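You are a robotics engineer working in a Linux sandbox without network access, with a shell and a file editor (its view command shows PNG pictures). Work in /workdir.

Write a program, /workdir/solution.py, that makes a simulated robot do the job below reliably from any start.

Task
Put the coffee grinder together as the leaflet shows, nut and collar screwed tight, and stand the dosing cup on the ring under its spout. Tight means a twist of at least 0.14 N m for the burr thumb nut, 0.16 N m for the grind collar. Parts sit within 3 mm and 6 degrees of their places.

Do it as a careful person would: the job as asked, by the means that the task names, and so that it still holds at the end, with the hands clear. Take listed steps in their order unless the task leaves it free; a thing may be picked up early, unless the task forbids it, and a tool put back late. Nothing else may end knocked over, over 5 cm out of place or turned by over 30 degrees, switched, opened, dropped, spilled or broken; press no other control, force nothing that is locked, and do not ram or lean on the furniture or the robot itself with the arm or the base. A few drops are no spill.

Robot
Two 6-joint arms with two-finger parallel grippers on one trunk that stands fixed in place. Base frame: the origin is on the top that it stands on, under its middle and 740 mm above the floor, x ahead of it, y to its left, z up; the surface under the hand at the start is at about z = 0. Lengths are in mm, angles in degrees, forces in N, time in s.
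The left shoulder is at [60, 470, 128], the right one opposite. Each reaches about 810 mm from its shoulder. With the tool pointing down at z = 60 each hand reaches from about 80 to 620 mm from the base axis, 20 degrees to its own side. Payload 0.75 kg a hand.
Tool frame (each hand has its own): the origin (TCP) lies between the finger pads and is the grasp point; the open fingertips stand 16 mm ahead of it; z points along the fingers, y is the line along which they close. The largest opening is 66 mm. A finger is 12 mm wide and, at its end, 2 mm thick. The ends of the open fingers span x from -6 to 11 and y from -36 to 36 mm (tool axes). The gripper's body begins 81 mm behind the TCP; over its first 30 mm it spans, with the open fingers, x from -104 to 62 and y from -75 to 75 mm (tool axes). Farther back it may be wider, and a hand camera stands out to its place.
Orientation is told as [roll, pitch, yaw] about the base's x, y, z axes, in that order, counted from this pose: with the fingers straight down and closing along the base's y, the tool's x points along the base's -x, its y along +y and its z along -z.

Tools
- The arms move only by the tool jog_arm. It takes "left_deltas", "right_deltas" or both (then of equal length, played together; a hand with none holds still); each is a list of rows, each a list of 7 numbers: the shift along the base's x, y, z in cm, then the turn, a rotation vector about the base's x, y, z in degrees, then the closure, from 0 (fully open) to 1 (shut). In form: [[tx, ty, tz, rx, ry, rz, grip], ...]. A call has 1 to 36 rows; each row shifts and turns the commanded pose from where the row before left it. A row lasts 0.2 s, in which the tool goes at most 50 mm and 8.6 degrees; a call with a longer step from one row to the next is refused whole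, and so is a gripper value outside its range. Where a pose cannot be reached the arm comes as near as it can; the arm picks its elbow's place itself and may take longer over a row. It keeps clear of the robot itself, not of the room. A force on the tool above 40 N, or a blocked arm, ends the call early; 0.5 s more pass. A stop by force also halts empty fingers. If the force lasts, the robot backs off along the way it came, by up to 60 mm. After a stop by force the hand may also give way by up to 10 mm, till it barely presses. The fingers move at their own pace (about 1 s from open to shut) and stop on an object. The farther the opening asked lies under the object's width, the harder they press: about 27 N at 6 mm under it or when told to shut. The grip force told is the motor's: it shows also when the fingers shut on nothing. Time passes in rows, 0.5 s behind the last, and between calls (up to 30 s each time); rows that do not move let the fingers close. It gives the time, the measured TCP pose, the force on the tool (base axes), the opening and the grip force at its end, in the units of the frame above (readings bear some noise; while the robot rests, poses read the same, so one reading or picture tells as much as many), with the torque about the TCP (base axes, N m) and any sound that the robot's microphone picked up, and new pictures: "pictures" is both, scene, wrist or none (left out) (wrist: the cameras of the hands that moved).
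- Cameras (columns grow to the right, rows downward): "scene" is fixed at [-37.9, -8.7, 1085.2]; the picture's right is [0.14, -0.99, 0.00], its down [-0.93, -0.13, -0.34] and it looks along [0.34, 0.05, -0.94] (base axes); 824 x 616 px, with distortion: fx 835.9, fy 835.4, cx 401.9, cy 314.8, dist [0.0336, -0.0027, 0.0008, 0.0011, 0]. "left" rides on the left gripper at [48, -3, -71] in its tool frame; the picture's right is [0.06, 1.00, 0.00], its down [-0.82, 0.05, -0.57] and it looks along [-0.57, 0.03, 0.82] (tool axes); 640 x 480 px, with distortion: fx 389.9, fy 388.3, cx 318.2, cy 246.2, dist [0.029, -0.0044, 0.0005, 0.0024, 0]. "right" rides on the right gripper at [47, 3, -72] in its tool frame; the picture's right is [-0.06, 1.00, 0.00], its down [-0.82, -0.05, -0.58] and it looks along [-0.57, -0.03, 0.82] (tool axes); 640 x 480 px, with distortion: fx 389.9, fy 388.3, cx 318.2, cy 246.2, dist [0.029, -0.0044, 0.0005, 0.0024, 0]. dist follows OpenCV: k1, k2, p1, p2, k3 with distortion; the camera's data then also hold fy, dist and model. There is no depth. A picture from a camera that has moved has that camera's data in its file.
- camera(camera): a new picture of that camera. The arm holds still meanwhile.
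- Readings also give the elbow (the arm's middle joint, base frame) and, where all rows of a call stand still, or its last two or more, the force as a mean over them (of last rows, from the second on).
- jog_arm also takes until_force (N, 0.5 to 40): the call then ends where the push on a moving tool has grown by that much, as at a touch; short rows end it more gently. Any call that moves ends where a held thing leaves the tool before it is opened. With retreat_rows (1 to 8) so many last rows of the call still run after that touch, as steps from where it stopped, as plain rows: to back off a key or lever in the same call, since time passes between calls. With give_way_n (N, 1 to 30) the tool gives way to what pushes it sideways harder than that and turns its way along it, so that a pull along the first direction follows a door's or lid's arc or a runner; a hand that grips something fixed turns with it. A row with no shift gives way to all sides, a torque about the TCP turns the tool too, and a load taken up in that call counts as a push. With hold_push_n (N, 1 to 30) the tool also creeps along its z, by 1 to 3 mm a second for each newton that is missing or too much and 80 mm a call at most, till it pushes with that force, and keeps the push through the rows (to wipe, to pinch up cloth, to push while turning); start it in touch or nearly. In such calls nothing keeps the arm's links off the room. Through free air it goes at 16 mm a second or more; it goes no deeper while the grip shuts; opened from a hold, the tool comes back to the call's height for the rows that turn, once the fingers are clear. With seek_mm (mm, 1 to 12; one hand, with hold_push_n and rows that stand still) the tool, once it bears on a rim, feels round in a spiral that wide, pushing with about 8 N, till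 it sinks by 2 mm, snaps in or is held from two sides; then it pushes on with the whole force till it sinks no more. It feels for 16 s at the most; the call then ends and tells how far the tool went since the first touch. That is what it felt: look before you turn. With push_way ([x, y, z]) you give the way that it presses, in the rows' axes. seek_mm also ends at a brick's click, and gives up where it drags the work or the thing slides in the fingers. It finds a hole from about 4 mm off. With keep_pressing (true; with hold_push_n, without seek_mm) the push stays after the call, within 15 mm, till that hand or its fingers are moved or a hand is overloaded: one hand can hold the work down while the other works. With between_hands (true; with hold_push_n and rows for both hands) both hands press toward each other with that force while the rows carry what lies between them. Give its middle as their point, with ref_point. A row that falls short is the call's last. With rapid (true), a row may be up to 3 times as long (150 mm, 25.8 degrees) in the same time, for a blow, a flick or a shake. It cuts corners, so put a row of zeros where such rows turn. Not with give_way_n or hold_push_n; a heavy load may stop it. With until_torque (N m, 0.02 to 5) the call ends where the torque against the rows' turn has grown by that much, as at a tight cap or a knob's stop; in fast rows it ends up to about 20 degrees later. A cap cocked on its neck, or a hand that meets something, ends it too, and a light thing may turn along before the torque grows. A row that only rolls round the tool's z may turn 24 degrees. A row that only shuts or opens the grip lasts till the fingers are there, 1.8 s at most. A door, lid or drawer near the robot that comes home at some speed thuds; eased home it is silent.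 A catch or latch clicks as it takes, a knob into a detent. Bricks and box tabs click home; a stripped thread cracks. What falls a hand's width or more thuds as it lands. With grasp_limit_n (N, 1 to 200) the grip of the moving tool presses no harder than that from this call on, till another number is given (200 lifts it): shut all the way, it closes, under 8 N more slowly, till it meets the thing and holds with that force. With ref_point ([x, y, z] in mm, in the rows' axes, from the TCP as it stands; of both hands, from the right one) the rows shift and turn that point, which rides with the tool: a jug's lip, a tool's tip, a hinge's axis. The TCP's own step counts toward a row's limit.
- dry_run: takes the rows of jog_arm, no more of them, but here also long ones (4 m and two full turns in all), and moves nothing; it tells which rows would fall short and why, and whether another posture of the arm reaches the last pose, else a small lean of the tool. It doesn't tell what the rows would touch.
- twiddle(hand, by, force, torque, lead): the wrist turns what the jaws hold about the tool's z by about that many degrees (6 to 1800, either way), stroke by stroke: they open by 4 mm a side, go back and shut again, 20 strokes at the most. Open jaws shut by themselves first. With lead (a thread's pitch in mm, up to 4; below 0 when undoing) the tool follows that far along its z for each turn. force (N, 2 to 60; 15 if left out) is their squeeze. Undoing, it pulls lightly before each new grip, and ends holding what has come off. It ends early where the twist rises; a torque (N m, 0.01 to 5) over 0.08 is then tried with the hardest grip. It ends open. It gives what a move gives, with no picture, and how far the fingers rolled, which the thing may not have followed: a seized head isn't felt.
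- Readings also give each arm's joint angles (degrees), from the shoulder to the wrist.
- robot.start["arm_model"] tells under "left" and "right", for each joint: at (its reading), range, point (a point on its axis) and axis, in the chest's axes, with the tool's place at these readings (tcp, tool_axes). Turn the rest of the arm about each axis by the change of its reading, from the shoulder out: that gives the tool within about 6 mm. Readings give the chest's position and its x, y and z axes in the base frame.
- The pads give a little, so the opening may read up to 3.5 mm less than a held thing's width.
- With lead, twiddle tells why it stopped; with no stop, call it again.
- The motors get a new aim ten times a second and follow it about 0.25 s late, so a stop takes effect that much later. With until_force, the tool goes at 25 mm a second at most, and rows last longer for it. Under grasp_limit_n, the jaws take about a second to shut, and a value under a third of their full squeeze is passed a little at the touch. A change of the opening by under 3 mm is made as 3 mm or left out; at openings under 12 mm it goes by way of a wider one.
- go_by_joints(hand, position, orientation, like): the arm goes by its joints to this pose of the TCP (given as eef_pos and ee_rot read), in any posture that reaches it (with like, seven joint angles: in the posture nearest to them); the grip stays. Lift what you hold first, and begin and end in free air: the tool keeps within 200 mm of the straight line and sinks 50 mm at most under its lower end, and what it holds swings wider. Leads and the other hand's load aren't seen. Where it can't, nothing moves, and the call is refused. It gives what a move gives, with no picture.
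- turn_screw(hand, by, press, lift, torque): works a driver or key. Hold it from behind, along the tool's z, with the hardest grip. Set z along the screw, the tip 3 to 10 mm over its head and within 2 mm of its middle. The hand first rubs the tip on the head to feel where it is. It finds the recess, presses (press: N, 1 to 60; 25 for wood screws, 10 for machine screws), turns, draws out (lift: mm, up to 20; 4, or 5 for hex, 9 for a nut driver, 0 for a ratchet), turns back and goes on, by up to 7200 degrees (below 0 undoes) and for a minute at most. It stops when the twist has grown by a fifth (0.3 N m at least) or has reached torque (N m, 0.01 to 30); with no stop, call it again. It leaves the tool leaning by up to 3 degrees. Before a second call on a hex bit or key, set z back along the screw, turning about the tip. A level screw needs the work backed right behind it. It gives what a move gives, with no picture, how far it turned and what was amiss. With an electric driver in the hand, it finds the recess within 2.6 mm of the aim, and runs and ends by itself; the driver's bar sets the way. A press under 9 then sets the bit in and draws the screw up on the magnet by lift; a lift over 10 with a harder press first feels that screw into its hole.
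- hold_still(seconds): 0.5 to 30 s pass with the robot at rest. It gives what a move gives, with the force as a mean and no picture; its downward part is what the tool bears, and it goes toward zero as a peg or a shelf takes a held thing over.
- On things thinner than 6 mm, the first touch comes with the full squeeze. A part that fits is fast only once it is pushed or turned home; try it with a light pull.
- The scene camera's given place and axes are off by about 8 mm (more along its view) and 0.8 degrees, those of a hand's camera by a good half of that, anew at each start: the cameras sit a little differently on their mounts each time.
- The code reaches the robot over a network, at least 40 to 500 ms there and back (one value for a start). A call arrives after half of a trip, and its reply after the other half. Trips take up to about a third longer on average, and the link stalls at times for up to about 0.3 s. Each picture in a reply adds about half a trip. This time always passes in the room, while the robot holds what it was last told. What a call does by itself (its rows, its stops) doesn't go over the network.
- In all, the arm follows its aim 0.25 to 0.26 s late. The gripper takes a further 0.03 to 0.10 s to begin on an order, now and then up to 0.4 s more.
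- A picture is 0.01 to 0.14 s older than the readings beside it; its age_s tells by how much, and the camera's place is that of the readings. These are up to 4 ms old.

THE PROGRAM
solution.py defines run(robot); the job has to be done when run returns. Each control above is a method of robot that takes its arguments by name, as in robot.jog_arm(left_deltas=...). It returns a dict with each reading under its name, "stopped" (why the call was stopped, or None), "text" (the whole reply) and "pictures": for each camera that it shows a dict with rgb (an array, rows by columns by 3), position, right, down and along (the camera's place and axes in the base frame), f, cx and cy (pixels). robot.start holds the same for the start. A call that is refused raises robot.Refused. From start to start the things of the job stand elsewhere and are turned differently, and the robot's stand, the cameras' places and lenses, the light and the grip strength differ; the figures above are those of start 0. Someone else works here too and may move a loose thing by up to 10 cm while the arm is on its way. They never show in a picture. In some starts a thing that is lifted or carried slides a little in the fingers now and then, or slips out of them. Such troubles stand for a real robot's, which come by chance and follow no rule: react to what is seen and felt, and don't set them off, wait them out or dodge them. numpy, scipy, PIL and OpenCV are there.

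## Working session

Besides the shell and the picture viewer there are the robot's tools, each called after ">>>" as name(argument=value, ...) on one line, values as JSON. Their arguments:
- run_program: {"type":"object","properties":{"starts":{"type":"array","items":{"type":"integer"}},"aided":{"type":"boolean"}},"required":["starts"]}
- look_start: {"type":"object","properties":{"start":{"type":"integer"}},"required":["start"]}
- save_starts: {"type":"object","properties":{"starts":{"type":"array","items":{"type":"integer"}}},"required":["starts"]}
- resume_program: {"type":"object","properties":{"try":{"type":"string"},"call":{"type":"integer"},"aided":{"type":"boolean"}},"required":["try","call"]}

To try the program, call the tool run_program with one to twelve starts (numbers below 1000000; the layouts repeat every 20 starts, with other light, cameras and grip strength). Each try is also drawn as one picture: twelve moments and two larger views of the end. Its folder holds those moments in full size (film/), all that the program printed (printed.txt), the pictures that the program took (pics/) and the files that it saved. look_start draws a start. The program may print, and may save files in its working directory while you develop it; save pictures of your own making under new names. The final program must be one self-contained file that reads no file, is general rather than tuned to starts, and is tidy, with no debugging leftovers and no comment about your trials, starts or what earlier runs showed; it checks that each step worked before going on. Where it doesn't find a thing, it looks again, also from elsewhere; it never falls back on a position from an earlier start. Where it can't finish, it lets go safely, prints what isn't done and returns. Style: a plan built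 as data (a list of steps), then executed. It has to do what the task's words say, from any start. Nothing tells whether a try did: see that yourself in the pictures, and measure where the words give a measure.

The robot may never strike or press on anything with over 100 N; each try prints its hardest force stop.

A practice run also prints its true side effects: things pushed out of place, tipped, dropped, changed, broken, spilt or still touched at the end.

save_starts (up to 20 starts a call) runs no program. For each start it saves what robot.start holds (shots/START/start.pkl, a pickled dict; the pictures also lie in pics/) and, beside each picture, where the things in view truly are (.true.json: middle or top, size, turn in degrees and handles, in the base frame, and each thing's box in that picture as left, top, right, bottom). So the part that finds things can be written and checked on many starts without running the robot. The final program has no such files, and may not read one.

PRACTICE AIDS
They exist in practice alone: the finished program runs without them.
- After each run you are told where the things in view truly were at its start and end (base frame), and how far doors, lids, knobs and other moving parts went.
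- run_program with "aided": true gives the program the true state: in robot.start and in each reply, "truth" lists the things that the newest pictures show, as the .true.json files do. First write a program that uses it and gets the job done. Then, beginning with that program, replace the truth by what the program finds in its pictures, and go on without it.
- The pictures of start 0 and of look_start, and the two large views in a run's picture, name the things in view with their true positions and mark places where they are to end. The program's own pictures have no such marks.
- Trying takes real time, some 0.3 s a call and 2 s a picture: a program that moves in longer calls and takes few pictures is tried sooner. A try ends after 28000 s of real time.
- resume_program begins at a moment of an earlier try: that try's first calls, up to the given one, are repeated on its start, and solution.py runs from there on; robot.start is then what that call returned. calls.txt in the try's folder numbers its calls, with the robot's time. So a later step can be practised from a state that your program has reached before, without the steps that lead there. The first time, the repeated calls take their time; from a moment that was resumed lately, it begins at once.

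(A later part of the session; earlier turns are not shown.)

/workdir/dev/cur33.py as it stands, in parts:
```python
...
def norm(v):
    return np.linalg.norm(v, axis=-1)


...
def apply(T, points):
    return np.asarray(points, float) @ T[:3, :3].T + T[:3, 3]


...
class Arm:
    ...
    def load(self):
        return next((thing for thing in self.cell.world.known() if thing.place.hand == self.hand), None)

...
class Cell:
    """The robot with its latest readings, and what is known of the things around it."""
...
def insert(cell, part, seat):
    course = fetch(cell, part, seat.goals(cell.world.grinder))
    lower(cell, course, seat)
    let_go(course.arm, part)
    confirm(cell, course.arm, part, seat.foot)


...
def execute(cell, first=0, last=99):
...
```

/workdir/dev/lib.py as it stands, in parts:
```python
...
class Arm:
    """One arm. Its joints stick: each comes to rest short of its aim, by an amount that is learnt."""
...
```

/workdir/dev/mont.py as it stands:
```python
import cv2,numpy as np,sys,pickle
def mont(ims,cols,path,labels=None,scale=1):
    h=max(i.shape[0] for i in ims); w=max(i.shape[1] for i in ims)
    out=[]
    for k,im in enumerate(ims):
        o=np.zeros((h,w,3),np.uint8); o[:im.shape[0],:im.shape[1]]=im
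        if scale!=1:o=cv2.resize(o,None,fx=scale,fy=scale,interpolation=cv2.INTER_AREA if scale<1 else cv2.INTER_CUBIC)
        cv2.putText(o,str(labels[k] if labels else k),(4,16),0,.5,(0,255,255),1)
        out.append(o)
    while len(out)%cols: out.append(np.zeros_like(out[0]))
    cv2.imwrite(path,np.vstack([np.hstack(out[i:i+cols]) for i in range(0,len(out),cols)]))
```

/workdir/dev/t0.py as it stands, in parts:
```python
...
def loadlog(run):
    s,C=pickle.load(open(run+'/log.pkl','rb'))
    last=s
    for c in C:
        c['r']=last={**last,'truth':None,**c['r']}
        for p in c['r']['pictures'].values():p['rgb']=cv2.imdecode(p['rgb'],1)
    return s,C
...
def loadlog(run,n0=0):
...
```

```bash
cd /workdir; cat src/70_skills.py
```

```text
# ---------------------------------------------------------------- looking

SURVEY = [((260, 380), -10, -10), ((440, 470), -150, 0), ((440, 470), -70, 0), ((370, 180), 60, 0),
          ((370, 180), -15, 0), ((370, 180), -90, 0), ((260, 120), -200, 0), ((110, 240), -30, -10),
          ((110, 240), -80, -10)]


def wake(cell):
    """Takes both arms to rest, and learns from its own fingers how each camera is mounted."""
    for arm in cell.arms.values():
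        arm.anchor()
        arm.move([np.r_[arm.q[0], RESTING[arm.hand][1:]], RESTING[arm.hand]])
    for arm in cell.arms.values():
        place = Place(Fingers(0), np.eye(4), spread(.02, .02, .02, .02), hand=arm.hand)
        for opening, depths in ((FULL_OPENING, (-12, -6, 0, 6, 12)), (20, (0,))):
            arm.set_opening(opening)
            picture = cell.snapshot(arm)
            seen, covariance = cell.world.expect(picture, place)
            fit = locate(picture, Fingers(arm.opening), [shift(d * Z) @ seen for d in depths], covariance, keep=5)
            note("  fingers", arm.hand, fit and fit.support)
            if fit and fit.support > .45:
                cell.world.record(picture, place, fit)
                cell.world.adjust()
        arm.set_opening(FULL_OPENING)


def survey(cell, twist):
    """Pictures of the whole table; the twist varies the views."""
    pictures = []
    for arm in cell.arms.values():
        arm.other.rest()
        side = SIDE[arm.hand]
        for (x, y), yaw, tilt in SURVEY:
            postures = [arm.rig.joints(tool_pose([x, y * side, z], (yaw + twist) * side, tilt)) for z in (320, 370)]
            for q in [q for q in postures if comfort(q) >= 0 and arm.room().clearance(q)[0] > 30][:1]:
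                arm.travel(q)
                pictures.append(cell.picture(arm))
        arm.rest()
    return pictures


def pictures_around(cell, spot, distance):
    """Pictures of the table around a spot, from several sides."""
    pictures = []
    for arm in cell.arms.values():
        heading = bearing(spot - arm.rig.shoulder)
        for turned in (-60, 0, 60) if norm(spot - arm.rig.shoulder) < 400 + distance * 1.2 else ():
            arm.other.rest()
            q = viewpoint(arm, spot * (1, 1, 0), distance, heading + turned, 0)
            if q is not None:
                arm.travel(q)
                pictures.append(cell.picture(arm))
    return pictures


def forget(thing, spot):
    note("  FORGET", thing.name, spot)
    thing.place, thing.last_spot = None, spot


def rule_out(thing):
    """Takes a thing off the map, and distrusts the spot from then on."""
    thing.misses += (thing.middle,)
    forget(thing, thing.middle)


def recover_place(cell, thing):
    """Seeks a thing that is not on the map: near where it last was, then all over the table."""
    if thing.place:
        return
    searches = [partial(survey, cell, twist) for twist in (20, -25)]
    if thing.last_spot is not None:
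        searches.insert(0, partial(pictures_around, cell, thing.last_spot, 330))
    for search in searches:
        pictures = search()
        for _ in range(3):
            if not find(cell.world, pictures, thing, fallen=True):
                break
            spot = thing.middle
            if find(cell.world, pictures_around(cell, spot, 190 + thing.shape.radius), thing, fallen=True):
                note("  FOUND", thing.name, thing.middle, thing.place.pose[:3, 2], truth(cell, thing))
                return
            thing.misses += (spot,)
    raise Trouble(f"the {thing.name} is nowhere to be seen")


def view(arm, things, target, distance, yaw, tilt):
    """Looks at things from near this view; tells for each whether it shows."""
    q = viewpoint(arm, target, distance, yaw, tilt)
    if q is None:
        return [None] * len(things)
    arm.travel(q)
    return arm.cell.look(arm, *things)


def take_stock(cell):
    """Maps the table, and the grinder from close by."""
    world = cell.world
    pictures = survey(cell, 0)
    if not find(world, pictures, world.grinder):
        pictures += survey(cell, 20)
    for thing in world.things.values():
        if not thing.place:
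            find(world, pictures, thing)
    if not world.grinder.place:
        raise Trouble("the grinder is nowhere to be seen")
    find_wall(world, pictures)
    note("MAP", world.wall, [(t.name, t.place and t.place.pose[:2, 3].round()) for t in world.things.values()])
    del pictures
    for thing in world.things.values():
        if thing.width:
            recover_place(cell, thing)
    for arm in cell.arms.values():
        arm.other.rest()
        for turned, distance, tilt in ((-45, 260, 20), (45, 260, 20), (0, 230, 40)):
            target = apply(world.grinder.place.pose, Grinder.SEAT * Z)
            view(arm, [world.grinder], target, distance, bearing(target - arm.rig.shoulder) + turned, tilt)


# ---------------------------------------------------------------- taking and setting down

def pick(cell, part, grasp):
    arm = grasp.arm
    arm.other.rest()
    arm.set_opening(FULL_OPENING)
    pose = grasp.on(part)
    yaw, tilt = bearing(pose[:3, 1]) - 90, np.arcsin(pose[2, 0]) / -DEG
    side = np.sign((bearing(part.middle - arm.rig.shoulder) - yaw + 180) % 360 - 179.9)
    shown = [view(arm, [part], part.middle, distance + part.width / 2, yaw + side * turned, max(tilt, 0))[0]
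             for turned, distance in ((55, 190), (0, 160))]
    there = any(shown) and shown[-1] is not False
    if there:
        arm.set_opening(part.width + 18)
        arm.approach(grasp.on(part))
        there = cell.look(arm, part) != [False]
    if there:
        arm.glide(grasp.on(part))
        cell.look(arm, part)
        arm.settle(grasp.on(part), PINCH, .7, 1)
        arm.set_opening(0, grasp_limit_n=part.squeeze)
        note("  grip", arm.opening, arm.reading("gripper_force"), truth(cell, part))
    if not (there and arm.grips(part)):
        arm.set_opening(part.width + 18)
        arm.withdraw()
        rule_out(part)
        raise Trouble(f"the {part.name} is not where it was")
    held = inv(arm.tool) @ part.place.pose @ turn(Z, grasp.spin)
    part.hold(arm.hand, shift(-apply(held, part.pinch * Z) * Y) @ held, .6, 1)
    cell.look(arm, part)
    arm.rise(LIFT)
    check_hold(arm, part)
    note("  held", arm.opening, truth(cell, part))


def check_hold(arm, part, *others):
    """Feels whether the part is still in the hand, and looks how it sits there."""
    if not arm.grips(part):
        raise Trouble(f"the {part.name} has slipped from the {arm.hand} hand")
    return arm.cell.look(arm, *others, part)


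def let_go(arm, part):
    """Opens the fingers, leaving the part where it is, and backs the hand off."""
    pose = arm.tool @ part.place.pose
    arm.push([arm.q])
    arm.set_opening(part.width + 7)
    part.put(pose, SEATED, LOOSE)
    arm.glide(arm.tool @ shift(-BACK * Z))


def set_down(arm, part):
    """Puts the held part on a free spot of the table, as nearly upright as the grip allows."""
    options = (best_course(arm, part, inv(part.place.pose), goals) for goals in table_goals(arm.cell.world, part))
    course = next((course for effort, course in options if np.isfinite(effort)), None)
    if course is None:
        raise Trouble(f"there is no place to set the {part.name} down")
    high, low, spot = course.way
    note("SET DOWN", part.name, course.base.place.pose[:3, 3], course.base.place.pose[:3, 2])
    arm.travel(arm.joints(course.tool(high)))
    check_hold(arm, part)
    course.glide(low, 2, 1.5)
    course.press(spot - 3 * unit(low))
    check_hold(arm, part)
    let_go(arm, part)
    if upright(course.base.place.pose):
        part.put(shift(part.place.pose[:3, 3] * (1, 1, 0)), spread(3, .2, .2, .01))
    else:
        arm.withdraw()
        forget(part, part.middle)


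def fetch(cell, part, goals):
    """Gets a part into a hand that can bring it to one of the goals, by way of the table if need be."""
    for _ in range(4):
        recover_place(cell, part)
        if not part.place.hand:
            grasps = (choose_grasp(cell, part, some) for some in (goals, *table_goals(cell.world, part)))
            grasp = next(filter(None, grasps), None)
            if grasp is None:
                rule_out(part)
                raise Trouble(f"neither hand can take the {part.name}")
            pick(cell, part, grasp)
        arm = cell.arms[part.place.hand]
        effort, course = best_course(arm, part, inv(part.place.pose), goals)
        if np.isfinite(effort):
            return course
        set_down(arm, part)
    raise Trouble(f"neither hand can bring the {part.name} to its place")


# ---------------------------------------------------------------- fitting parts

@dataclass
class Seat:
    """A part's place in the grinder's frame. Its foot passes a loose mouth, then the rim of the close fit."""
    foot: np.ndarray
    rim: float
    mouth: float

    def at(self, height):
        return np.r_[self.foot[:2], height]

    def goals(self, grinder, twist=0):
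        heights = (grinder.shape.height + 25, self.mouth + 7, self.foot[2])
        return [Goal(grinder, np.array([self.at(z) for z in heights]), twist)]


def jostle(thing):
    """Allows for a small slide of a thing that has been touched."""
    thing.put(thing.place.pose, spread(1, .01, .01, .5))


def line_up(cell, course, foot):
    """Holds a part over its place, measures it against the grinder with both cameras, and brings it near."""
    arm, part, grinder = course.arm, course.part, cell.world.grinder
    arm.other.rest()
    arm.travel(arm.joints(course.tool(course.way[0])))
    shown = check_hold(arm, part, grinder)[:1]
    target = apply(grinder.place.pose, (course.way[0] + foot) / 2)
    heading = bearing(target - arm.other.rig.shoulder)
    to_closing_line = (bearing(arm.tool[:3, 1]) - heading + 90) % 180 - 90
    arm.other.set_opening(FULL_OPENING)
    shown += view(arm.other, [grinder, part], target, 220, heading + to_closing_line / 2, 35)[:1]
    arm.other.rest()
    if not any(shown):
        forget(grinder, target)
        raise Trouble("the grinder is not where it was")
    course.glide(foot, 1.5, 2)
    check_hold(arm, part, grinder)
    note("  lined up", course.foot, shown, truth(cell, part))


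def feel_in(course):
    """Lets the robot feel for the opening that the part stands on."""
    arm = course.arm
    arm.play([arm.aim] * 10, hold_push_n=8, seek_mm=5, push_way=[0, 0, -1])
    arm.aim, arm.anchored = arm.lead(arm.q, 0), False
    note("   seek ->", course.foot, [l for l in arm.cell.reply["text"].split("\n") if not l.startswith(("left", "right", "chest", "t:"))])


def lower(cell, course, seat):
    """Works a part down into its seat. Where it stalls it is rubbed about, and at last the robot feels for the way."""
    arm, part, depth, stalls = course.arm, course.part, seat.foot[2], 0
    deep_enough = depth + np.clip((seat.rim - depth) / 3, 2.5, 5)
    line_up(cell, course, seat.at(seat.mouth + 7))
    course.glide(seat.at(seat.rim + 2.5), .45, 1)
    while (height := course.foot[2]) > (deep_enough if stalls else depth + 1) and stalls < 5:
        target = max(height - 7, depth - 3)
        if stalls:
            course.rub(seat.at(target - stalls), .7 * stalls)
        else:
            course.press(seat.at(target))
        if course.foot[2] > max((height + target) / 2, depth + 1):
            stalls += 1
            check_hold(arm, part)
    if course.foot[2] > deep_enough:
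        feel_in(course)
    check_hold(arm, part)
    jostle(cell.world.grinder)
    note("  lowered", course.foot, stalls, truth(cell, part))
    if course.foot[2] > deep_enough:
        arm.snags.append(arm.q)
        arm.rise(course.way[0][2] - course.foot[2])
        raise Trouble(f"the {part.name} does not go in")


def glances(arm, things, target):
    """Looks at things from where the hand is, then from other sides; yields what each picture shows."""
    yield arm.cell.look(arm, *things)
    for each, turned in product((arm, arm.other), (45, -45)):
        each.other.rest()
        each.set_opening(FULL_OPENING)
        yield view(each, things, target, 170, bearing(target - each.rig.shoulder) + turned, 25)


def confirm(cell, arm, part, foot):
    """Checks that a part sits at its place, and counts it to the grinder from then on."""
    grinder = cell.world.grinder
    part.put(grinder.place.pose @ shift(foot), SEATED, None if isinstance(part.shape, Coil) else LOOSE)
    arm.set_opening(FULL_OPENING)
    seen = False
    for _, shown in glances(arm, [grinder, part], part.middle):
        placed, seen = inv(grinder.place.pose) @ part.place.pose, seen or shown
        note("  confirm", part.name, shown, placed[:3, 3] - foot, between(placed[:3, 2], Z), truth(cell, part))
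        if shown and norm(placed[:3, 3] - foot) < 2.8 and between(placed[:3, 2], Z) < 6:
            grinder.shape.add(part.shape, foot)
            part.place = None
            return
    if not seen:
        forget(part, part.middle)
    raise Trouble(f"the {part.name} does not sit right")


def insert(cell, part, seat):
    course = fetch(cell, part, seat.goals(cell.world.grinder))
    lower(cell, course, seat)
    let_go(course.arm, part)
    confirm(cell, course.arm, part, seat.foot)


# ---------------------------------------------------------------- screwing

@dataclass
class Thread:
    """A thread on the grinder's axis. It is tight once the twist is up by rise over so many steps."""
    start: Seat
    end: float
    pitch: float
    rise: float
    steps: int


FIRST_TURN = 96


def start_thread(cell, part, thread):
    """Sets a part on its thread, gives it a first turn and pulls to see that it has caught."""
    seat = thread.start
    course = fetch(cell, part, seat.goals(cell.world.grinder, FIRST_TURN))
    arm = course.arm
    if seat.rim - seat.foot[2] > 3:
        lower(cell, course, seat)
    else:
        line_up(cell, course, seat.at(seat.mouth + 7))
        course.glide(seat.at(seat.rim + 2.5), .45, 1)
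        course.press(seat.foot - 3 * Z)
        course.rub(seat.foot - 3 * Z, 1.2)
    arm.anchor()
    foot = course.foot
    arm.push([arm.joints(course.tool(foot - 3 * Z, angle)) for angle in range(6, FIRST_TURN + 1, 6)])
    note("   turned", course.foot, arm.opening)
    course.spin -= FIRST_TURN
    course.press(course.foot + 10 * Z)
    jostle(cell.world.grinder)
    check_hold(arm, part)
    note("   pulled", course.foot, truth(cell, part))
    if course.foot[2] > seat.foot[2] + 3.5:
        arm.rise(course.way[0][2] - course.foot[2])
        raise Trouble(f"the {part.name} has not caught its thread")
    let_go(arm, part)
    part.put(cell.world.grinder.place.pose @ shift(seat.foot), SEATED, LOOSE)


def height_on_axis(cell, part):
    """How high a part sits on the grinder's axis; infinite if it is elsewhere."""
    if not part.place or part.place.hand:
        return np.inf
    placed = inv(cell.world.grinder.place.pose) @ part.place.pose
    return placed[2, 3] if norm(placed[:2, 3]) < 4 and between(placed[:3, 2], Z) < 12 else np.inf


def take_up(cell, part, thread, stroke):
    """Takes a new grip on a part that is on its thread, at the start of a stroke."""
    arm, grinder = stroke.arm, cell.world.grinder
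    jostle(grinder)
    part.put(grinder.place.pose @ shift(stroke.height * Z), SEATED, LOOSE)
    shown = cell.look(arm, grinder, part)[1]
    note("   ", truth(cell, part))
    if shown is False:
        forget(part, part.place.pose[:3, 3])
    if height_on_axis(cell, part) < thread.start.rim + 2:
        stroke.height = max(height_on_axis(cell, part), thread.end)
        arm.settle(stroke.tool(stroke.spins[0]), PINCH, .8, 1.2)
        arm.set_opening(0, grasp_limit_n=part.squeeze)
        if arm.grips(part):
            return
    arm.set_opening(part.width + 10)
    raise Trouble(f"the {part.name} is not on its thread")


def bites(stroke, thread, usual, rises, split):
    """Turns step by step, and stops where the twist has risen over its usual values."""
    for twist, easy in zip(stroke.twists(split), np.repeat(usual, split)):
        rises.append(twist - easy)
        if sum(rises[-thread.steps:]) > thread.rise * thread.steps:
            note("  BITE", np.array(rises[-thread.steps:]))
            rises.clear()
            return True
    note("  rises", np.array(rises[-len(usual) * split:]))
    return False


def tighten(cell, part, thread):
    """Turns a part down its thread, stroke by stroke, until the twist has risen in two grips."""
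    stroke = best_stroke(cell, part, height_on_axis(cell, part), thread.end)
    arm, first, last = stroke.arm, *stroke.spins[[0, -1]]
    note("STROKE", arm.hand, between(stroke.grip[:3, 2], -Z), first - last)
    arm.other.rest()
    arm.set_opening(part.width + 10)
    arm.approach(stroke.tool(first))
    cell.look(arm, cell.world.grinder, part)
    arm.glide(stroke.tool(first))
    easy, rises, tight, sink = [list(stroke.twists())], [], 0, thread.pitch * (first - last) / 360
    for _ in range(int(2 * (stroke.height - thread.end) / sink) + 8):
        arm.move(stroke.postures(stroke.spin, first))
        take_up(cell, part, thread, stroke)
        left, usual = stroke.height - thread.end, np.median(easy, axis=0)
        if left > sink + 1.5 and len(easy) > 2:
            arm.push(stroke.postures(first, last), 20)
        elif bites(stroke, thread, usual, rises, 2 if tight else 1):
            tight += left < sink + 1
        elif left > sink and not tight:
            easy.append(usual + rises[-len(usual):])
        note("  stroke", stroke.height, apply(inv(cell.world.grinder.place.pose) @ arm.tool, PINCH), arm.opening, arm.reading("gripper_force"), truth(cell, part))
        arm.set_opening(part.width + 10)
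        if tight >= 2 and left < 1:
            jostle(cell.world.grinder)
            arm.glide(arm.tool @ shift(-BACK * Z))
            confirm(cell, arm, part, thread.end * Z)
            return
        stroke.height = max(stroke.height - sink, thread.end)
    raise Trouble(f"the {part.name} does not come tight")


def screw_on(cell, part, thread):
    if height_on_axis(cell, part) > thread.start.rim + 2:
        start_thread(cell, part, thread)
    tighten(cell, part, thread)


# ---------------------------------------------------------------- the cup

def cup_goals(cell, cup):
    """The ways in under the spout that are clear for the cup."""
    grinder, room = cell.world.grinder, planning_room(cell.arms["left"], cup, FULL_OPENING)
    over, ways = Grinder.RING + 5 * Z, []
    for side in (-Y, X, -X, unit(X - Y), unit(-X - Y)):
        way = np.array([over + 55 * side + 30 * Z, over + 55 * side, over + 28 * side, over, Grinder.RING])
        if room.distance(apply(grinder.place.pose, way[:3, None] + cup.shape.skin)).min() > 3:
            ways.append(way)
    return [Goal(grinder, way) for way in ways]


def stand_cup(cell, cup):
    course = fetch(cell, cup, cup_goals(cell, cup))
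    line_up(cell, course, course.way[1])
    course.glide(course.way[-2], 1, 1.5)
    check_hold(course.arm, cup, cell.world.grinder)
    course.glide(course.way[-2] - 2 * Z, .6, 1)
    course.press(Grinder.RING - 3 * Z)
    check_hold(course.arm, cup)
    let_go(course.arm, cup)
    confirm(cell, course.arm, cup, Grinder.RING)
```

```bash
cd /workdir; cat src/80_plan.py; for f in exp/*.py; do echo "#### $f"; cat $f; done; cat lg.sh lf.sh ev.sh dev/ed.py
```

```text
# ---------------------------------------------------------------- the plan

@dataclass
class Step:
    task: str
    skill: object
    part: str = None
    details: tuple = ()


def pocket(index):
    return Seat(Grinder.POCKETS[index] + Grinder.POCKET_FLOOR * Z, Grinder.SEAT, Grinder.SEAT)


NUT_THREAD = Thread(Seat(168.3 * Z, Grinder.SHAFT_TOP, Grinder.SHAFT_TOP), end=161, pitch=1.25, rise=.075, steps=9)
COLLAR_THREAD = Thread(Seat(141.5 * Z, Grinder.SEAT, 176), end=137, pitch=1.5, rise=.22, steps=2)

PLAN = [
    Step("calibrate the cameras", wake),
    Step("find the grinder and its parts", take_stock),
    Step("put the first spring into its pocket", insert, "spring 1", (pocket(0),)),
    Step("put the second spring into its pocket", insert, "spring 2", (pocket(1),)),
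    Step("put the third spring into its pocket", insert, "spring 3", (pocket(2),)),
    Step("slide the cone burr onto the shaft", insert, "cone burr",
         (Seat(Grinder.FLOOR * Z, Grinder.SHAFT_TOP, Grinder.SHAFT_TOP),)),
    Step("screw the thumb nut tight on the shaft", screw_on, "thumb nut", (NUT_THREAD,)),
    Step("set the ring burr on the springs", insert, "ring burr", (Seat(139 * Z, Grinder.SEAT, 176),)),
    Step("screw the collar tight over the ring burr", screw_on, "collar", (COLLAR_THREAD,)),
    Step("put the hopper into the collar", insert, "hopper", (Seat(176.6 * Z, 188.5, 188.5),)),
    Step("put the lid on the hopper", insert, "lid", (Seat(237.4 * Z, 244.5, 244.5),)),
    Step("stand the cup on the ring under the spout", stand_cup, "cup"),
]


def regain(cell):
    """After a mishap: notes what has left a hand."""
    for arm in cell.arms.values():
        part = arm.load
        if part and not arm.grips(part):
            forget(part, apply(arm.tool, PINCH))
            arm.set_opening(FULL_OPENING)


def perform(cell, step, tries=8):
    """Carries out a step, with new tries after mishaps; returns the last trouble, or None."""
    part = [cell.world.things[step.part]] if step.part else []
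    for attempt in range(tries):
        try:
            note("==", step.task, "t", cell.reply["t"])
            regain(cell)
            for arm in cell.arms.values():
                if arm.load and attempt % 3 == 2:
                    set_down(arm, arm.load)
            if part:
                recover_place(cell, cell.world.grinder)
            step.skill(cell, *part, *step.details)
            return None
        except Trouble as trouble:
            note("TROUBLE", trouble)
            last = trouble
    return last


def clear_hands(cell):
    """Sets down whatever is still held, and takes both arms to rest."""
    regain(cell)
    for arm in cell.arms.values():
        with suppress(Trouble):
            if arm.load:
                set_down(arm, arm.load)
        with suppress(Trouble):
            arm.rest()


def run(robot):
    cell = Cell(robot)
    for number, step in enumerate(PLAN):
        trouble = perform(cell, step)
        if trouble:
            print(f"Not done, as {trouble}: " + "; ".join(step.task for step in PLAN[number:]))
            break
    else:
        print("The grinder is assembled and the cup stands under its spout.")
    clear_hands(cell)
#### exp/all.py
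def go(rec):
    execute(Cell(rec))
#### exp/drop.py
# test harness: lets each part go once on its way to the grinder
DROPPED=set();DICE=np.random.default_rng(int(time.time()))
_line_up=line_up
def line_up(cell,course,foot):
    arm,part=course.arm,course.part
    if part.name not in DROPPED:
        DROPPED.add(part.name);arm.other.rest();arm.withdraw();arm.anchor()
        path=arm.room().route(arm.q,arm.joints(course.tool(course.way[0])));rows,after=arm.rows(path,45)
        k=int(DICE.uniform(.1,1)*len(rows));rows=rows[:k+2]
        for r in rows[k:]:r[6]=max(0,1-(part.width+5)/66)
        for i in range(0,len(rows),36):cell.call('jog_arm',left_deltas=rows[i:i+36]) if arm.hand=='left' else cell.call('jog_arm',right_deltas=rows[i:i+36])
        arm.aim=after[len(rows)-1];arm.closure=rows[-1][6];arm.play([arm.aim]*8);arm.set_opening(0)
        cell.call('camera',camera='scene');T=[(t['centre'],t['tilt']) for t in cell.reply.get('truth') or [] if KIND.get(t['name'])==KD(part)]
        note('DROP',part.name,k,len(after),apply(arm.tool,PINCH),T)
        raise Trouble('dropped')
    _line_up(cell,course,foot)
def go(rec):
    execute(Cell(rec))
#### exp/e1.py
def yaw(cell):
    return [t.get('yaw') for t in cell.reply['truth'] if 'nut' in t['name']]
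def go(rec):
    cell = restore(rec, '029_start0/s8', 504)
    arm, G, part = cell.arms['right'], cell.world.grinder, cell.world.things['thumb nut']
    st = best_stroke(cell, part, (161, 161)); mid = st.spins[len(st.spins) // 2]
    def tool(spin, pinch=8.5, tilt=0, dx=0, back=0):
        return G.place.pose @ shift(161 * Z) @ turn(Z, mid + spin) @ grip(pinch, tilt) @ shift([dx, 0, -back])
    def stroke(a, b, pinch=8.5, tilt=0, dx=0, mode='cont'):
        arm.set_opening(30)
        t = lambda s: tool(s, pinch, tilt, dx)
        arm.glide(t(a)); jostle(G); cell.look(arm, G)
        arm.settle(t(a), PINCH, .6, .8); arm.set_opening(0, grasp_limit_n=200)
        w = arm.opening; y0 = yaw(cell); T = []
        z = apply(inv(G.place.pose) @ arm.tool, PINCH)
        if mode == 'slow':
            for s in np.arange(a, b - 1, -8)[1:]:
                arm.push([arm.joints(t(s))], 20); T.append(arm.reading('ft_torque')[2])
        elif mode == 'fast':
            n = int(abs(b - a) / 23); ax = (chain(arm.aim)[-1])[:3, 2] * 23
            cell.call('jog_arm', right_deltas=[[0, 0, 0, *ax, 1.]] * n); arm.aim = arm.aim + [0, 0, 0, 0, 0, n * 23 * DEG]; T.append(arm.reading('ft_torque')[2])
        else:
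            arm.push([arm.joints(p) for p in arc(t, (a, b))], 20); T.append(arm.reading('ft_torque')[2])
        note('STROKE', mode, 'pinch', pinch, 'tilt', tilt, 'dx', dx, a, b, 'at', z, 'w', w, arm.opening, 'yaw', y0, yaw(cell), np.array(T), cell.reply.get('sound'))
    arm.set_opening(30)
    arm.glide(tool(0, back=32)); cell.look(arm, G)
    for kw in [dict(), dict(mode='slow'), dict(mode='fast'), dict(pinch=4.5), dict(pinch=1), dict(pinch=-3), dict(pinch=12), dict(dx=3), dict(dx=-3), dict(tilt=20), dict(tilt=20, pinch=3)]:
        stroke(-20, 20, pinch=4.5)
        stroke(60, -60, **kw)
    stroke(60, -60); stroke(60, -60)
    arm.set_opening(30); arm.glide(tool(0, 5)); arm.settle(tool(0, 5), PINCH, .6, .8)
    r = cell.call('twiddle', hand='right', by=90, force=60, torque=.3); note(r['text'][-600:], yaw(cell))
#### exp/g1.py
def go(rec):
    cell = Cell(rec); wake(cell); L, R = cell.arms['left'], cell.arms['right']
    target = np.array([300, -120, 360.])
    for k, yaw in enumerate((-90, -45, 0, 45, 90, 135, 180)):
        R.travel(R.joints(tool_pose(target - 110 * Z, yaw + 15, 0)))
        if k == 0: L.travel(viewpoint(L, target, 300, bearing(target - L.rig.shoulder), 55))
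        cell.snapshot(L)
    for yaw, tilt in ((90, 80), (110, 70)):
        R.travel(R.joints(tool_pose(target + [0, 70, 0], yaw, tilt))); cell.snapshot(L)
    keep(cell, 'g')
#### exp/lab.py
def KD(th): return 'block' if 'block' in th.name else 'nut' if 'nut' in th.name else th.name.split()[0]
def gpose(t): return shift([*t['centre'][:2], 0]) @ turn(Z, t['yaw']) @ shift([0, 29, 0])
def truth(cell, thing):
    T = [t for t in cell.reply.get('truth') or [] if KIND.get(t['name']) == KD(thing)]
    if not T or not thing.place: return ''
    c = apply(cell.world.pose(thing.place, cell.joints), thing.shape.centre); t = min(T, key=lambda t: norm(c - t['centre']))
    g = [t for t in cell.reply['truth'] if t['name'] == 'coffee grinder']; G = cell.world.grinder.place
    if g and G and norm(c - G.pose[:3, 3]) < 330:
        return 'T: inG true %s est %s tilt %s yaw %s' % (apply(inv(gpose(g[-1])), t['centre']).round(1), apply(inv(G.pose), c).round(1), t['tilt'], t.get('yaw'))
    return 'T: est-true %s tilt %s yaw %s' % ((c - t['centre']).round(1), t['tilt'], t.get('yaw'))
def keep(cell, name):
    r, cell.robot = cell.robot, None; reply = cell.reply; cell.reply = {**reply, 'pictures': {}}
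    pickle.dump(cell, open(name + '.pkl', 'wb')); cell.robot, cell.reply = r, reply; note('KEPT', name, 'call', r.n + getattr(cell, 'n0', 0), 't', cell.reply['t'])
def restore(rec, path, n0=0):
    cell = pickle.load(open('/workdir/runs/' + path + '.pkl', 'rb')); cell.robot = rec; cell.reply = {**cell.reply, **rec.start}; cell.n0 = n0
    return cell
def execute(cell, first=0, last=99):
    for number, step in list(enumerate(PLAN))[first:last]:
        trouble = perform(cell, step)
        if trouble:
            print("Not done", step.task, trouble); break
        keep(cell, 's%d' % (number + 1))
    else: print("done")
    clear_hands(cell)
#### exp/rec.py
import os
os.environ["OMP_NUM_THREADS"] = "1"
import sys, pickle, time, traceback, os
np.set_printoptions(precision=2, suppress=True, linewidth=200)
cv2.setNumThreads(1)
LOG = open("log.txt", "w")
def note(*a):
    print(*[round(float(x), 2) if isinstance(x, (float, np.floating)) else x for x in a], file=LOG, flush=True)
class Recorder:
    def __init__(s, robot):
        s.robot, s.start, s.Refused, s.t0, s.n, s.file = robot, robot.start, robot.Refused, time.time(), 0, open("log.pkl", "wb")
        pickle.dump(s.start, s.file)
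    def __getattr__(s, name):
        def f(**kw):
            t = time.time(); r = getattr(s.robot, name)(**kw); s.n += 1
            q = dict(r); q["pictures"] = {k: dict(v, rgb=None) for k, v in (r.get("pictures") or {}).items()}
            pickle.dump(dict(n=s.n, name=name, kw=kw, r=q, real=time.time() - t), s.file); s.file.flush()
            return r
        return f
    def save(s): s.file.close()
KIND = {"burr spring": "spring", "cone burr": "cone", "burr thumb nut": "nut", "ring burr": "ring", "grind collar": "collar", "bean hopper": "hopper", "hopper lid": "lid", "dosing cup": "cup"}
#### exp/run.py
KIND = {"burr spring": "spring", "cone burr": "cone", "burr thumb nut": "nut", "ring burr": "ring", "grind collar": "collar", "bean hopper": "hopper", "hopper lid": "lid", "dosing cup": "cup"}
def run(robot):
    rec = Recorder(robot)
    try:
        go(rec)
    except Exception:
        note(traceback.format_exc()); print(traceback.format_exc()[-400:])
    finally:
        note("real", time.time() - rec.t0, "calls", rec.n); rec.save()
#!/bin/sh
cat /workdir/runs/$1*/log.txt | tr -s ' ' | sed 's/np.float64//g;s/((/(/g;s/), /, /g' | cut -c1-${2:-200}
#!/bin/sh
# lf.sh RUN [width]: the log without vision details
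./lg.sh $1 ${2:-150} | grep -v "^ follow\|^ same\|^ track\|^ load\|^ settle\|^ -\?[0-9]"
#!/bin/sh
# ev.sh RUN: the unusual events of each start
for d in /workdir/runs/$1*; do r=$(basename $d); echo "#### $r $(grep -m1 ' grip ' $d/log.txt | cut -c1-18) $(tail -1 $d/log.txt | cut -c1-40)"; ./lg.sh $r ${2:-150} | grep "TROUBLE\|DROP\|FOUND\|FORGET\|SLID\|STOP\|seek ->\|^ moved\|BITE\|STROKE\|SET DOWN\|REFUSED\|Error\|Traceback" | sed 's/\["\(left\|right\) joints.*//;s/, .stopped in.*//' ; done
def sub(f,a,b):
    f='/workdir/src/'+f if '/' not in f else f
    s=open(f).read();assert s.count(a)==1,(f,s.count(a),a);open(f,'w').write(s.replace(a,b))
def cut(f,start,end,b):
    "replaces from start up to (not including) end; end None = to the file's end"
    f='/workdir/src/'+f if '/' not in f else f
    s=open(f).read();assert s.count(start)==1,(f,s.count(start),start);i=s.index(start);j=len(s) if end is None else s.index(end,i+1);open(f,'w').write(s[:i]+b+s[j:])
```

```bash
cd /workdir; cat dev/rp.py; cat dev/f1.py | head -30; cat > dev/c2.py <<'E'
import pickle,glob,numpy as np,sys
for d in sorted(glob.glob('/workdir/runs/03[12]*')):
    f=open(d+'/log.pkl','rb');pickle.load(f);F=[]
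    while True:
        try:e=pickle.load(f)
        except EOFError:break
        for h in('left','right'):
            if h+'_deltas' in e['kw']:F.append(e['r'][h+'_force'])
    F=np.array(F);n=np.linalg.norm(F,axis=1)
    print(d[-12:],len(F),np.percentile(n,[50,90,99,100]).round(1),np.percentile(F[:,2],[0,1,50,99,100]).round(1))
E
python3 dev/c2.py; ./lg.sh 032 | grep "^ settle" | awk '{print $2}' | sort -n | uniq -c
```

```text
"rp.py RUN module: replays a run and stores what each follow saw"
import sys,os,pickle,importlib;sys.path.insert(0,'/workdir/dev');os.chdir('/tmp')
import t0,numpy as np
M=importlib.import_module(sys.argv[2]);s,C=t0.loadlog(sys.argv[1])
class End(Exception):pass
class R:
    start=s;Refused=KeyError;n=0
    def __getattr__(self,name):
        def f(**kw):
            if R.n>=len(C) or C[R.n]['name']!=name:raise End
            R.n+=1;return C[R.n-1]['r']
        return f
out=[];old=M.World.follow
def follow(w,pic,thing):
    seen,cov=w.expect(pic,thing.place);others=[(type(a).__name__,t.name,b) for t,(a,b) in zip(w.known(thing),w.blockers(pic,thing))];held=thing.place.hand
    f=old(w,pic,thing);p=C[R.n-1]['r']['pictures'][pic.hand]
    out.append(dict(n=R.n,name=thing.name,hand=pic.hand,held=held,seen=seen,cov=cov,after=w.expect(pic,thing.place)[0],shown=f,cam=w.camera(pic),mount=w.rigs[pic.hand].mount,others=others,data=dict(p),free=np.packbits(pic.free),truth=C[R.n-1]['r'].get('truth')))
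    return f
M.World.follow=follow;M.keep=lambda *a:None
try:M.execute(M.Cell(R()))
except End:pass
pickle.dump(out,open('/workdir/dev/F_%s.pkl'%sys.argv[1],'wb'));print(len(out),R.n,len(C))
from t0 import *
def loadF(*runs):
    F=[]
    for r in runs:
        for e in pickle.load(open('/workdir/dev/F_%s.pkl'%r,'rb')):e['run']=r;F.append(e)
    return F
def pic(e):
    p=Picture(Lazy(e['data']),e['hand'],None);p.free=np.unpackbits(e['free']).reshape(480,640);return p
if __name__=='__main__':
    F=[e for e in loadF('029_start0','029_start1','029_start2') if 'spring' in e['name'] and not e['held'] and norm(e['seen'][:3,3])<125 and (e['cam']@e['seen'])[2,3]<5]
    print(len(F));mont([show(pic(e),SPRING,e['after'],size=500) for e in F[1:12:2]],3,'/workdir/pics/a.png')
s/031_start1 832 [10.1 17.4 21.3 29. ] [-18.3  -9.4   0.3   8.7  13.4]
s/031_start2 880 [10.7 17.9 21.9 27.5] [-18.3 -10.   -0.2  11.1  27.1]
s/031_start3 977 [ 7.6 15.9 21.1 23.1] [-21.8 -15.8  -0.2  10.8  18.2]
s/031_start4 918 [ 7.5 15.2 21.4 30.1] [-19.9 -14.2   0.1  10.4  13.6]
/032_start45 891 [ 8.9 18.6 24.7 28.5] [-22.2 -15.4   0.1  11.4  15.5]
/032_start50 874 [11.6 18.2 21.7 24.3] [-16.   -8.6   0.2   8.7  15.1]
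/032_start53 492 [10.4 18.1 21.6 22.2] [-12.3 -11.3   0.8  11.1  15.5]
/032_start54 939 [11.2 19.1 23.5 26.6] [-14.7  -8.4  -0.1   7.9  12.3]
/032_start55 937 [ 6.1 12.4 19.8 29.9] [-27.  -10.1   0.2   9.   15.9]
/032_start57 301 [10.2 18.5 22.1 22.9] [-13.1 -11.8  -0.1  10.7  11.9]
     50 0
     49 1
     45 2
     30 3
     19 4
     11 5
      8 6
      5 7
      2 8
      1 9
```

```bash
cd /workdir; cat > dev/s1.py <<'E'
"settle traces from the logs: consecutive short moves"
import sys,os,pickle,importlib;sys.path.insert(0,'/workdir/dev');os.chdir('/tmp')
import t0,numpy as np
M=importlib.import_module(sys.argv[2]);s,C=t0.loadlog(sys.argv[1])
class End(Exception):pass
class R:
    start=s;Refused=KeyError;n=0
    def __getattr__(self,name):
        def f(**kw):
            if R.n>=len(C) or C[R.n]['name']!=name:raise End
            R.n+=1;return C[R.n-1]['r']
        return f
old=M.Arm.settle;mv=M.Arm.move;tr=[None]
def settle(a,pose,point,*k,**kw):
    goal=M.apply(pose,point);L=[]
    def move(a,*x,**y):
        p=M.apply(a.tool,point);mv(a,*x,**y);q=M.apply(a.tool,point);L.append((M.norm(p-goal),M.norm(q-p),(q-goal)[2]))
    M.Arm.move=move
    try:old(a,pose,point,*k,**kw)
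    finally:
        M.Arm.move=mv
        if len(L)>2:print(' '.join('%.1f/%.1f/%.1f'%x for x in L),flush=True)
M.Arm.settle=settle;M.keep=lambda *a:None
try:M.execute(M.Cell(R()))
except End:pass
E
export OMP_NUM_THREADS=1; (timeout 560 python3 dev/s1.py 032_start50 cur32 > /tmp/a.txt 2>&1 &  timeout 560 python3 dev/s1.py 032_start55 cur32 > /tmp/b.txt 2>&1; wait); cat /tmp/a.txt /tmp/b.txt
```

```text
3.1/2.0/0.3 1.7/1.0/-0.4 1.1/0.3/-0.3
2.6/2.6/0.4 1.0/1.7/-0.7 1.0/0.5/-0.3 0.7/1.7/-1.9 1.9/2.5/0.6
4.7/6.6/-1.9 2.0/1.0/-2.0 2.1/2.2/-0.0 0.8/1.4/1.0
4.7/6.0/-1.5 1.6/1.8/0.3 0.6/0.9/-0.5 0.8/0.4/-0.2
1.6/2.9/-1.2 1.6/1.1/-2.2 2.3/4.4/2.2 2.2/2.6/-0.4
1.1/2.2/-1.4 2.0/2.5/0.5 1.5/2.0/1.1 1.8/1.1/1.5
3.1/2.6/-0.1 1.6/2.0/-1.9 2.1/3.8/1.8 1.8/5.5/-3.7 3.7/5.2/1.5
2.0/0.4/2.1 2.1/3.3/-1.1 1.5/0.6/-1.5
2.5/1.8/-2.0 2.1/3.2/1.1 1.3/1.1/2.1 2.3/3.8/-1.5 1.6/2.1/0.6
3.3/5.3/1.3 2.3/3.8/3.5 4.3/4.6/-0.9
1.9/0.3/-2.1 2.2/3.9/1.9 1.9/1.4/0.7
2.3/3.6/-0.4 1.9/3.1/2.0 2.6/5.1/-2.5 2.7/2.0/-0.5
1.2/0.6/0.1 0.8/2.8/-1.8 2.5/4.3/2.1 2.4/3.1/-0.9
4.8/2.4/2.5 2.7/4.5/-1.9 2.0/2.6/0.7
done
4.3/2.5/1.9 1.9/0.9/1.0 1.2/0.0/1.0 1.2/0.2/1.2 1.3/0.1/1.3 1.5/0.1/1.4
1.7/1.3/1.0 1.6/0.4/1.0 1.4/1.1/0.8
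5.6/3.8/1.7 2.9/4.4/-2.4 2.7/0.5/-2.3 2.4/0.4/-2.3 2.5/2.4/-0.4 1.0/1.6/-1.6
2.1/3.2/-3.1 3.2/4.9/1.7 2.0/1.9/0.3
1.9/1.6/-1.2 1.8/0.7/-0.7 1.2/2.7/-2.5 2.9/3.2/0.6
4.2/4.7/-0.5 0.9/0.4/-0.9 1.2/0.0/-0.9 1.2/0.5/-0.8 1.3/1.6/-2.1 2.3/0.4/-2.0 2.2/1.1/-0.9 1.4/2.4/0.9
3.8/4.7/-1.0 1.5/0.1/-1.1 1.6/0.2/-1.0 1.4/0.1/-0.9 1.3/0.1/-0.9 1.3/1.5/-0.7
2.8/1.0/0.4 1.8/1.5/-0.1 1.1/1.2/-0.2
1.5/0.6/-1.2 1.6/2.3/-0.6 1.4/1.7/0.7 1.7/0.9/0.2
1.8/0.5/-1.2 2.1/1.2/-1.6 1.7/2.9/1.2
2.2/4.0/-1.8 1.8/0.4/-1.8 1.9/1.7/-0.1
2.7/1.8/-4.0 4.3/1.8/-2.6 2.7/4.4/1.7 1.8/1.3/0.9
2.7/11.4/8.9 8.9/6.9/2.0 2.1/2.0/0.1
1.3/1.7/1.0 1.3/0.7/1.6 1.7/1.5/0.1 0.7/1.3/0.1 1.0/0.2/0.2 0.9/0.1/0.3 0.8/1.0/-0.1
1.9/1.3/0.6 1.4/0.2/0.5 1.3/0.1/0.5 1.4/1.1/0.6
1.3/5.4/3.4 4.3/1.0/3.3 4.2/2.1/2.4 2.6/5.7/-2.6 3.3/1.6/-1.2 1.9/1.2/-1.7
3.5/16.1/12.8 13.0/8.2/5.1 5.2/4.7/0.5
3.0/5.1/-2.1 2.2/1.1/-1.4 1.7/1.8/0.1 0.6/2.3/1.8 2.1/2.8/0.6 1.7/0.0/0.6 1.7/1.8/0.4
5.6/5.5/0.1 1.7/2.1/-0.0 0.5/0.1/0.1
3.6/2.6/-1.1 2.0/2.4/-2.9 2.9/3.3/0.2
done
```

```bash
cd /workdir; ./lf.sh 033_start46 130 | sed -n '/DROP/,$p' | grep -v "^ spring" | head -50
```

```text
DROP spring 1 7 8 [368.4 -66.27 206.36] [([453.0, 124.0, 13.0], 0, ([411.0, 427.0, 13.0], 0, ([398.0, -49.0, 132.0], 90)]
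TROUBLE dropped
== put the first spring into its pocket t 177.5
 FORGET spring 1 [368.4 -66.27 206.36]
TROUBLE the spring 1 is nowhere to be seen
== put the first spring into its pocket t 325.6
TROUBLE the spring 1 is nowhere to be seen
== put the first spring into its pocket t 469.5
TROUBLE the spring 1 is nowhere to be seen
== put the first spring into its pocket t 613.9
TROUBLE the spring 1 is nowhere to be seen
== put the first spring into its pocket t 757.8
TROUBLE the spring 1 is nowhere to be seen
== put the first spring into its pocket t 903.0
TROUBLE the spring 1 is nowhere to be seen
== put the first spring into its pocket t 1047.9
TROUBLE the spring 1 is nowhere to be seen
real 859.04 calls 560
```

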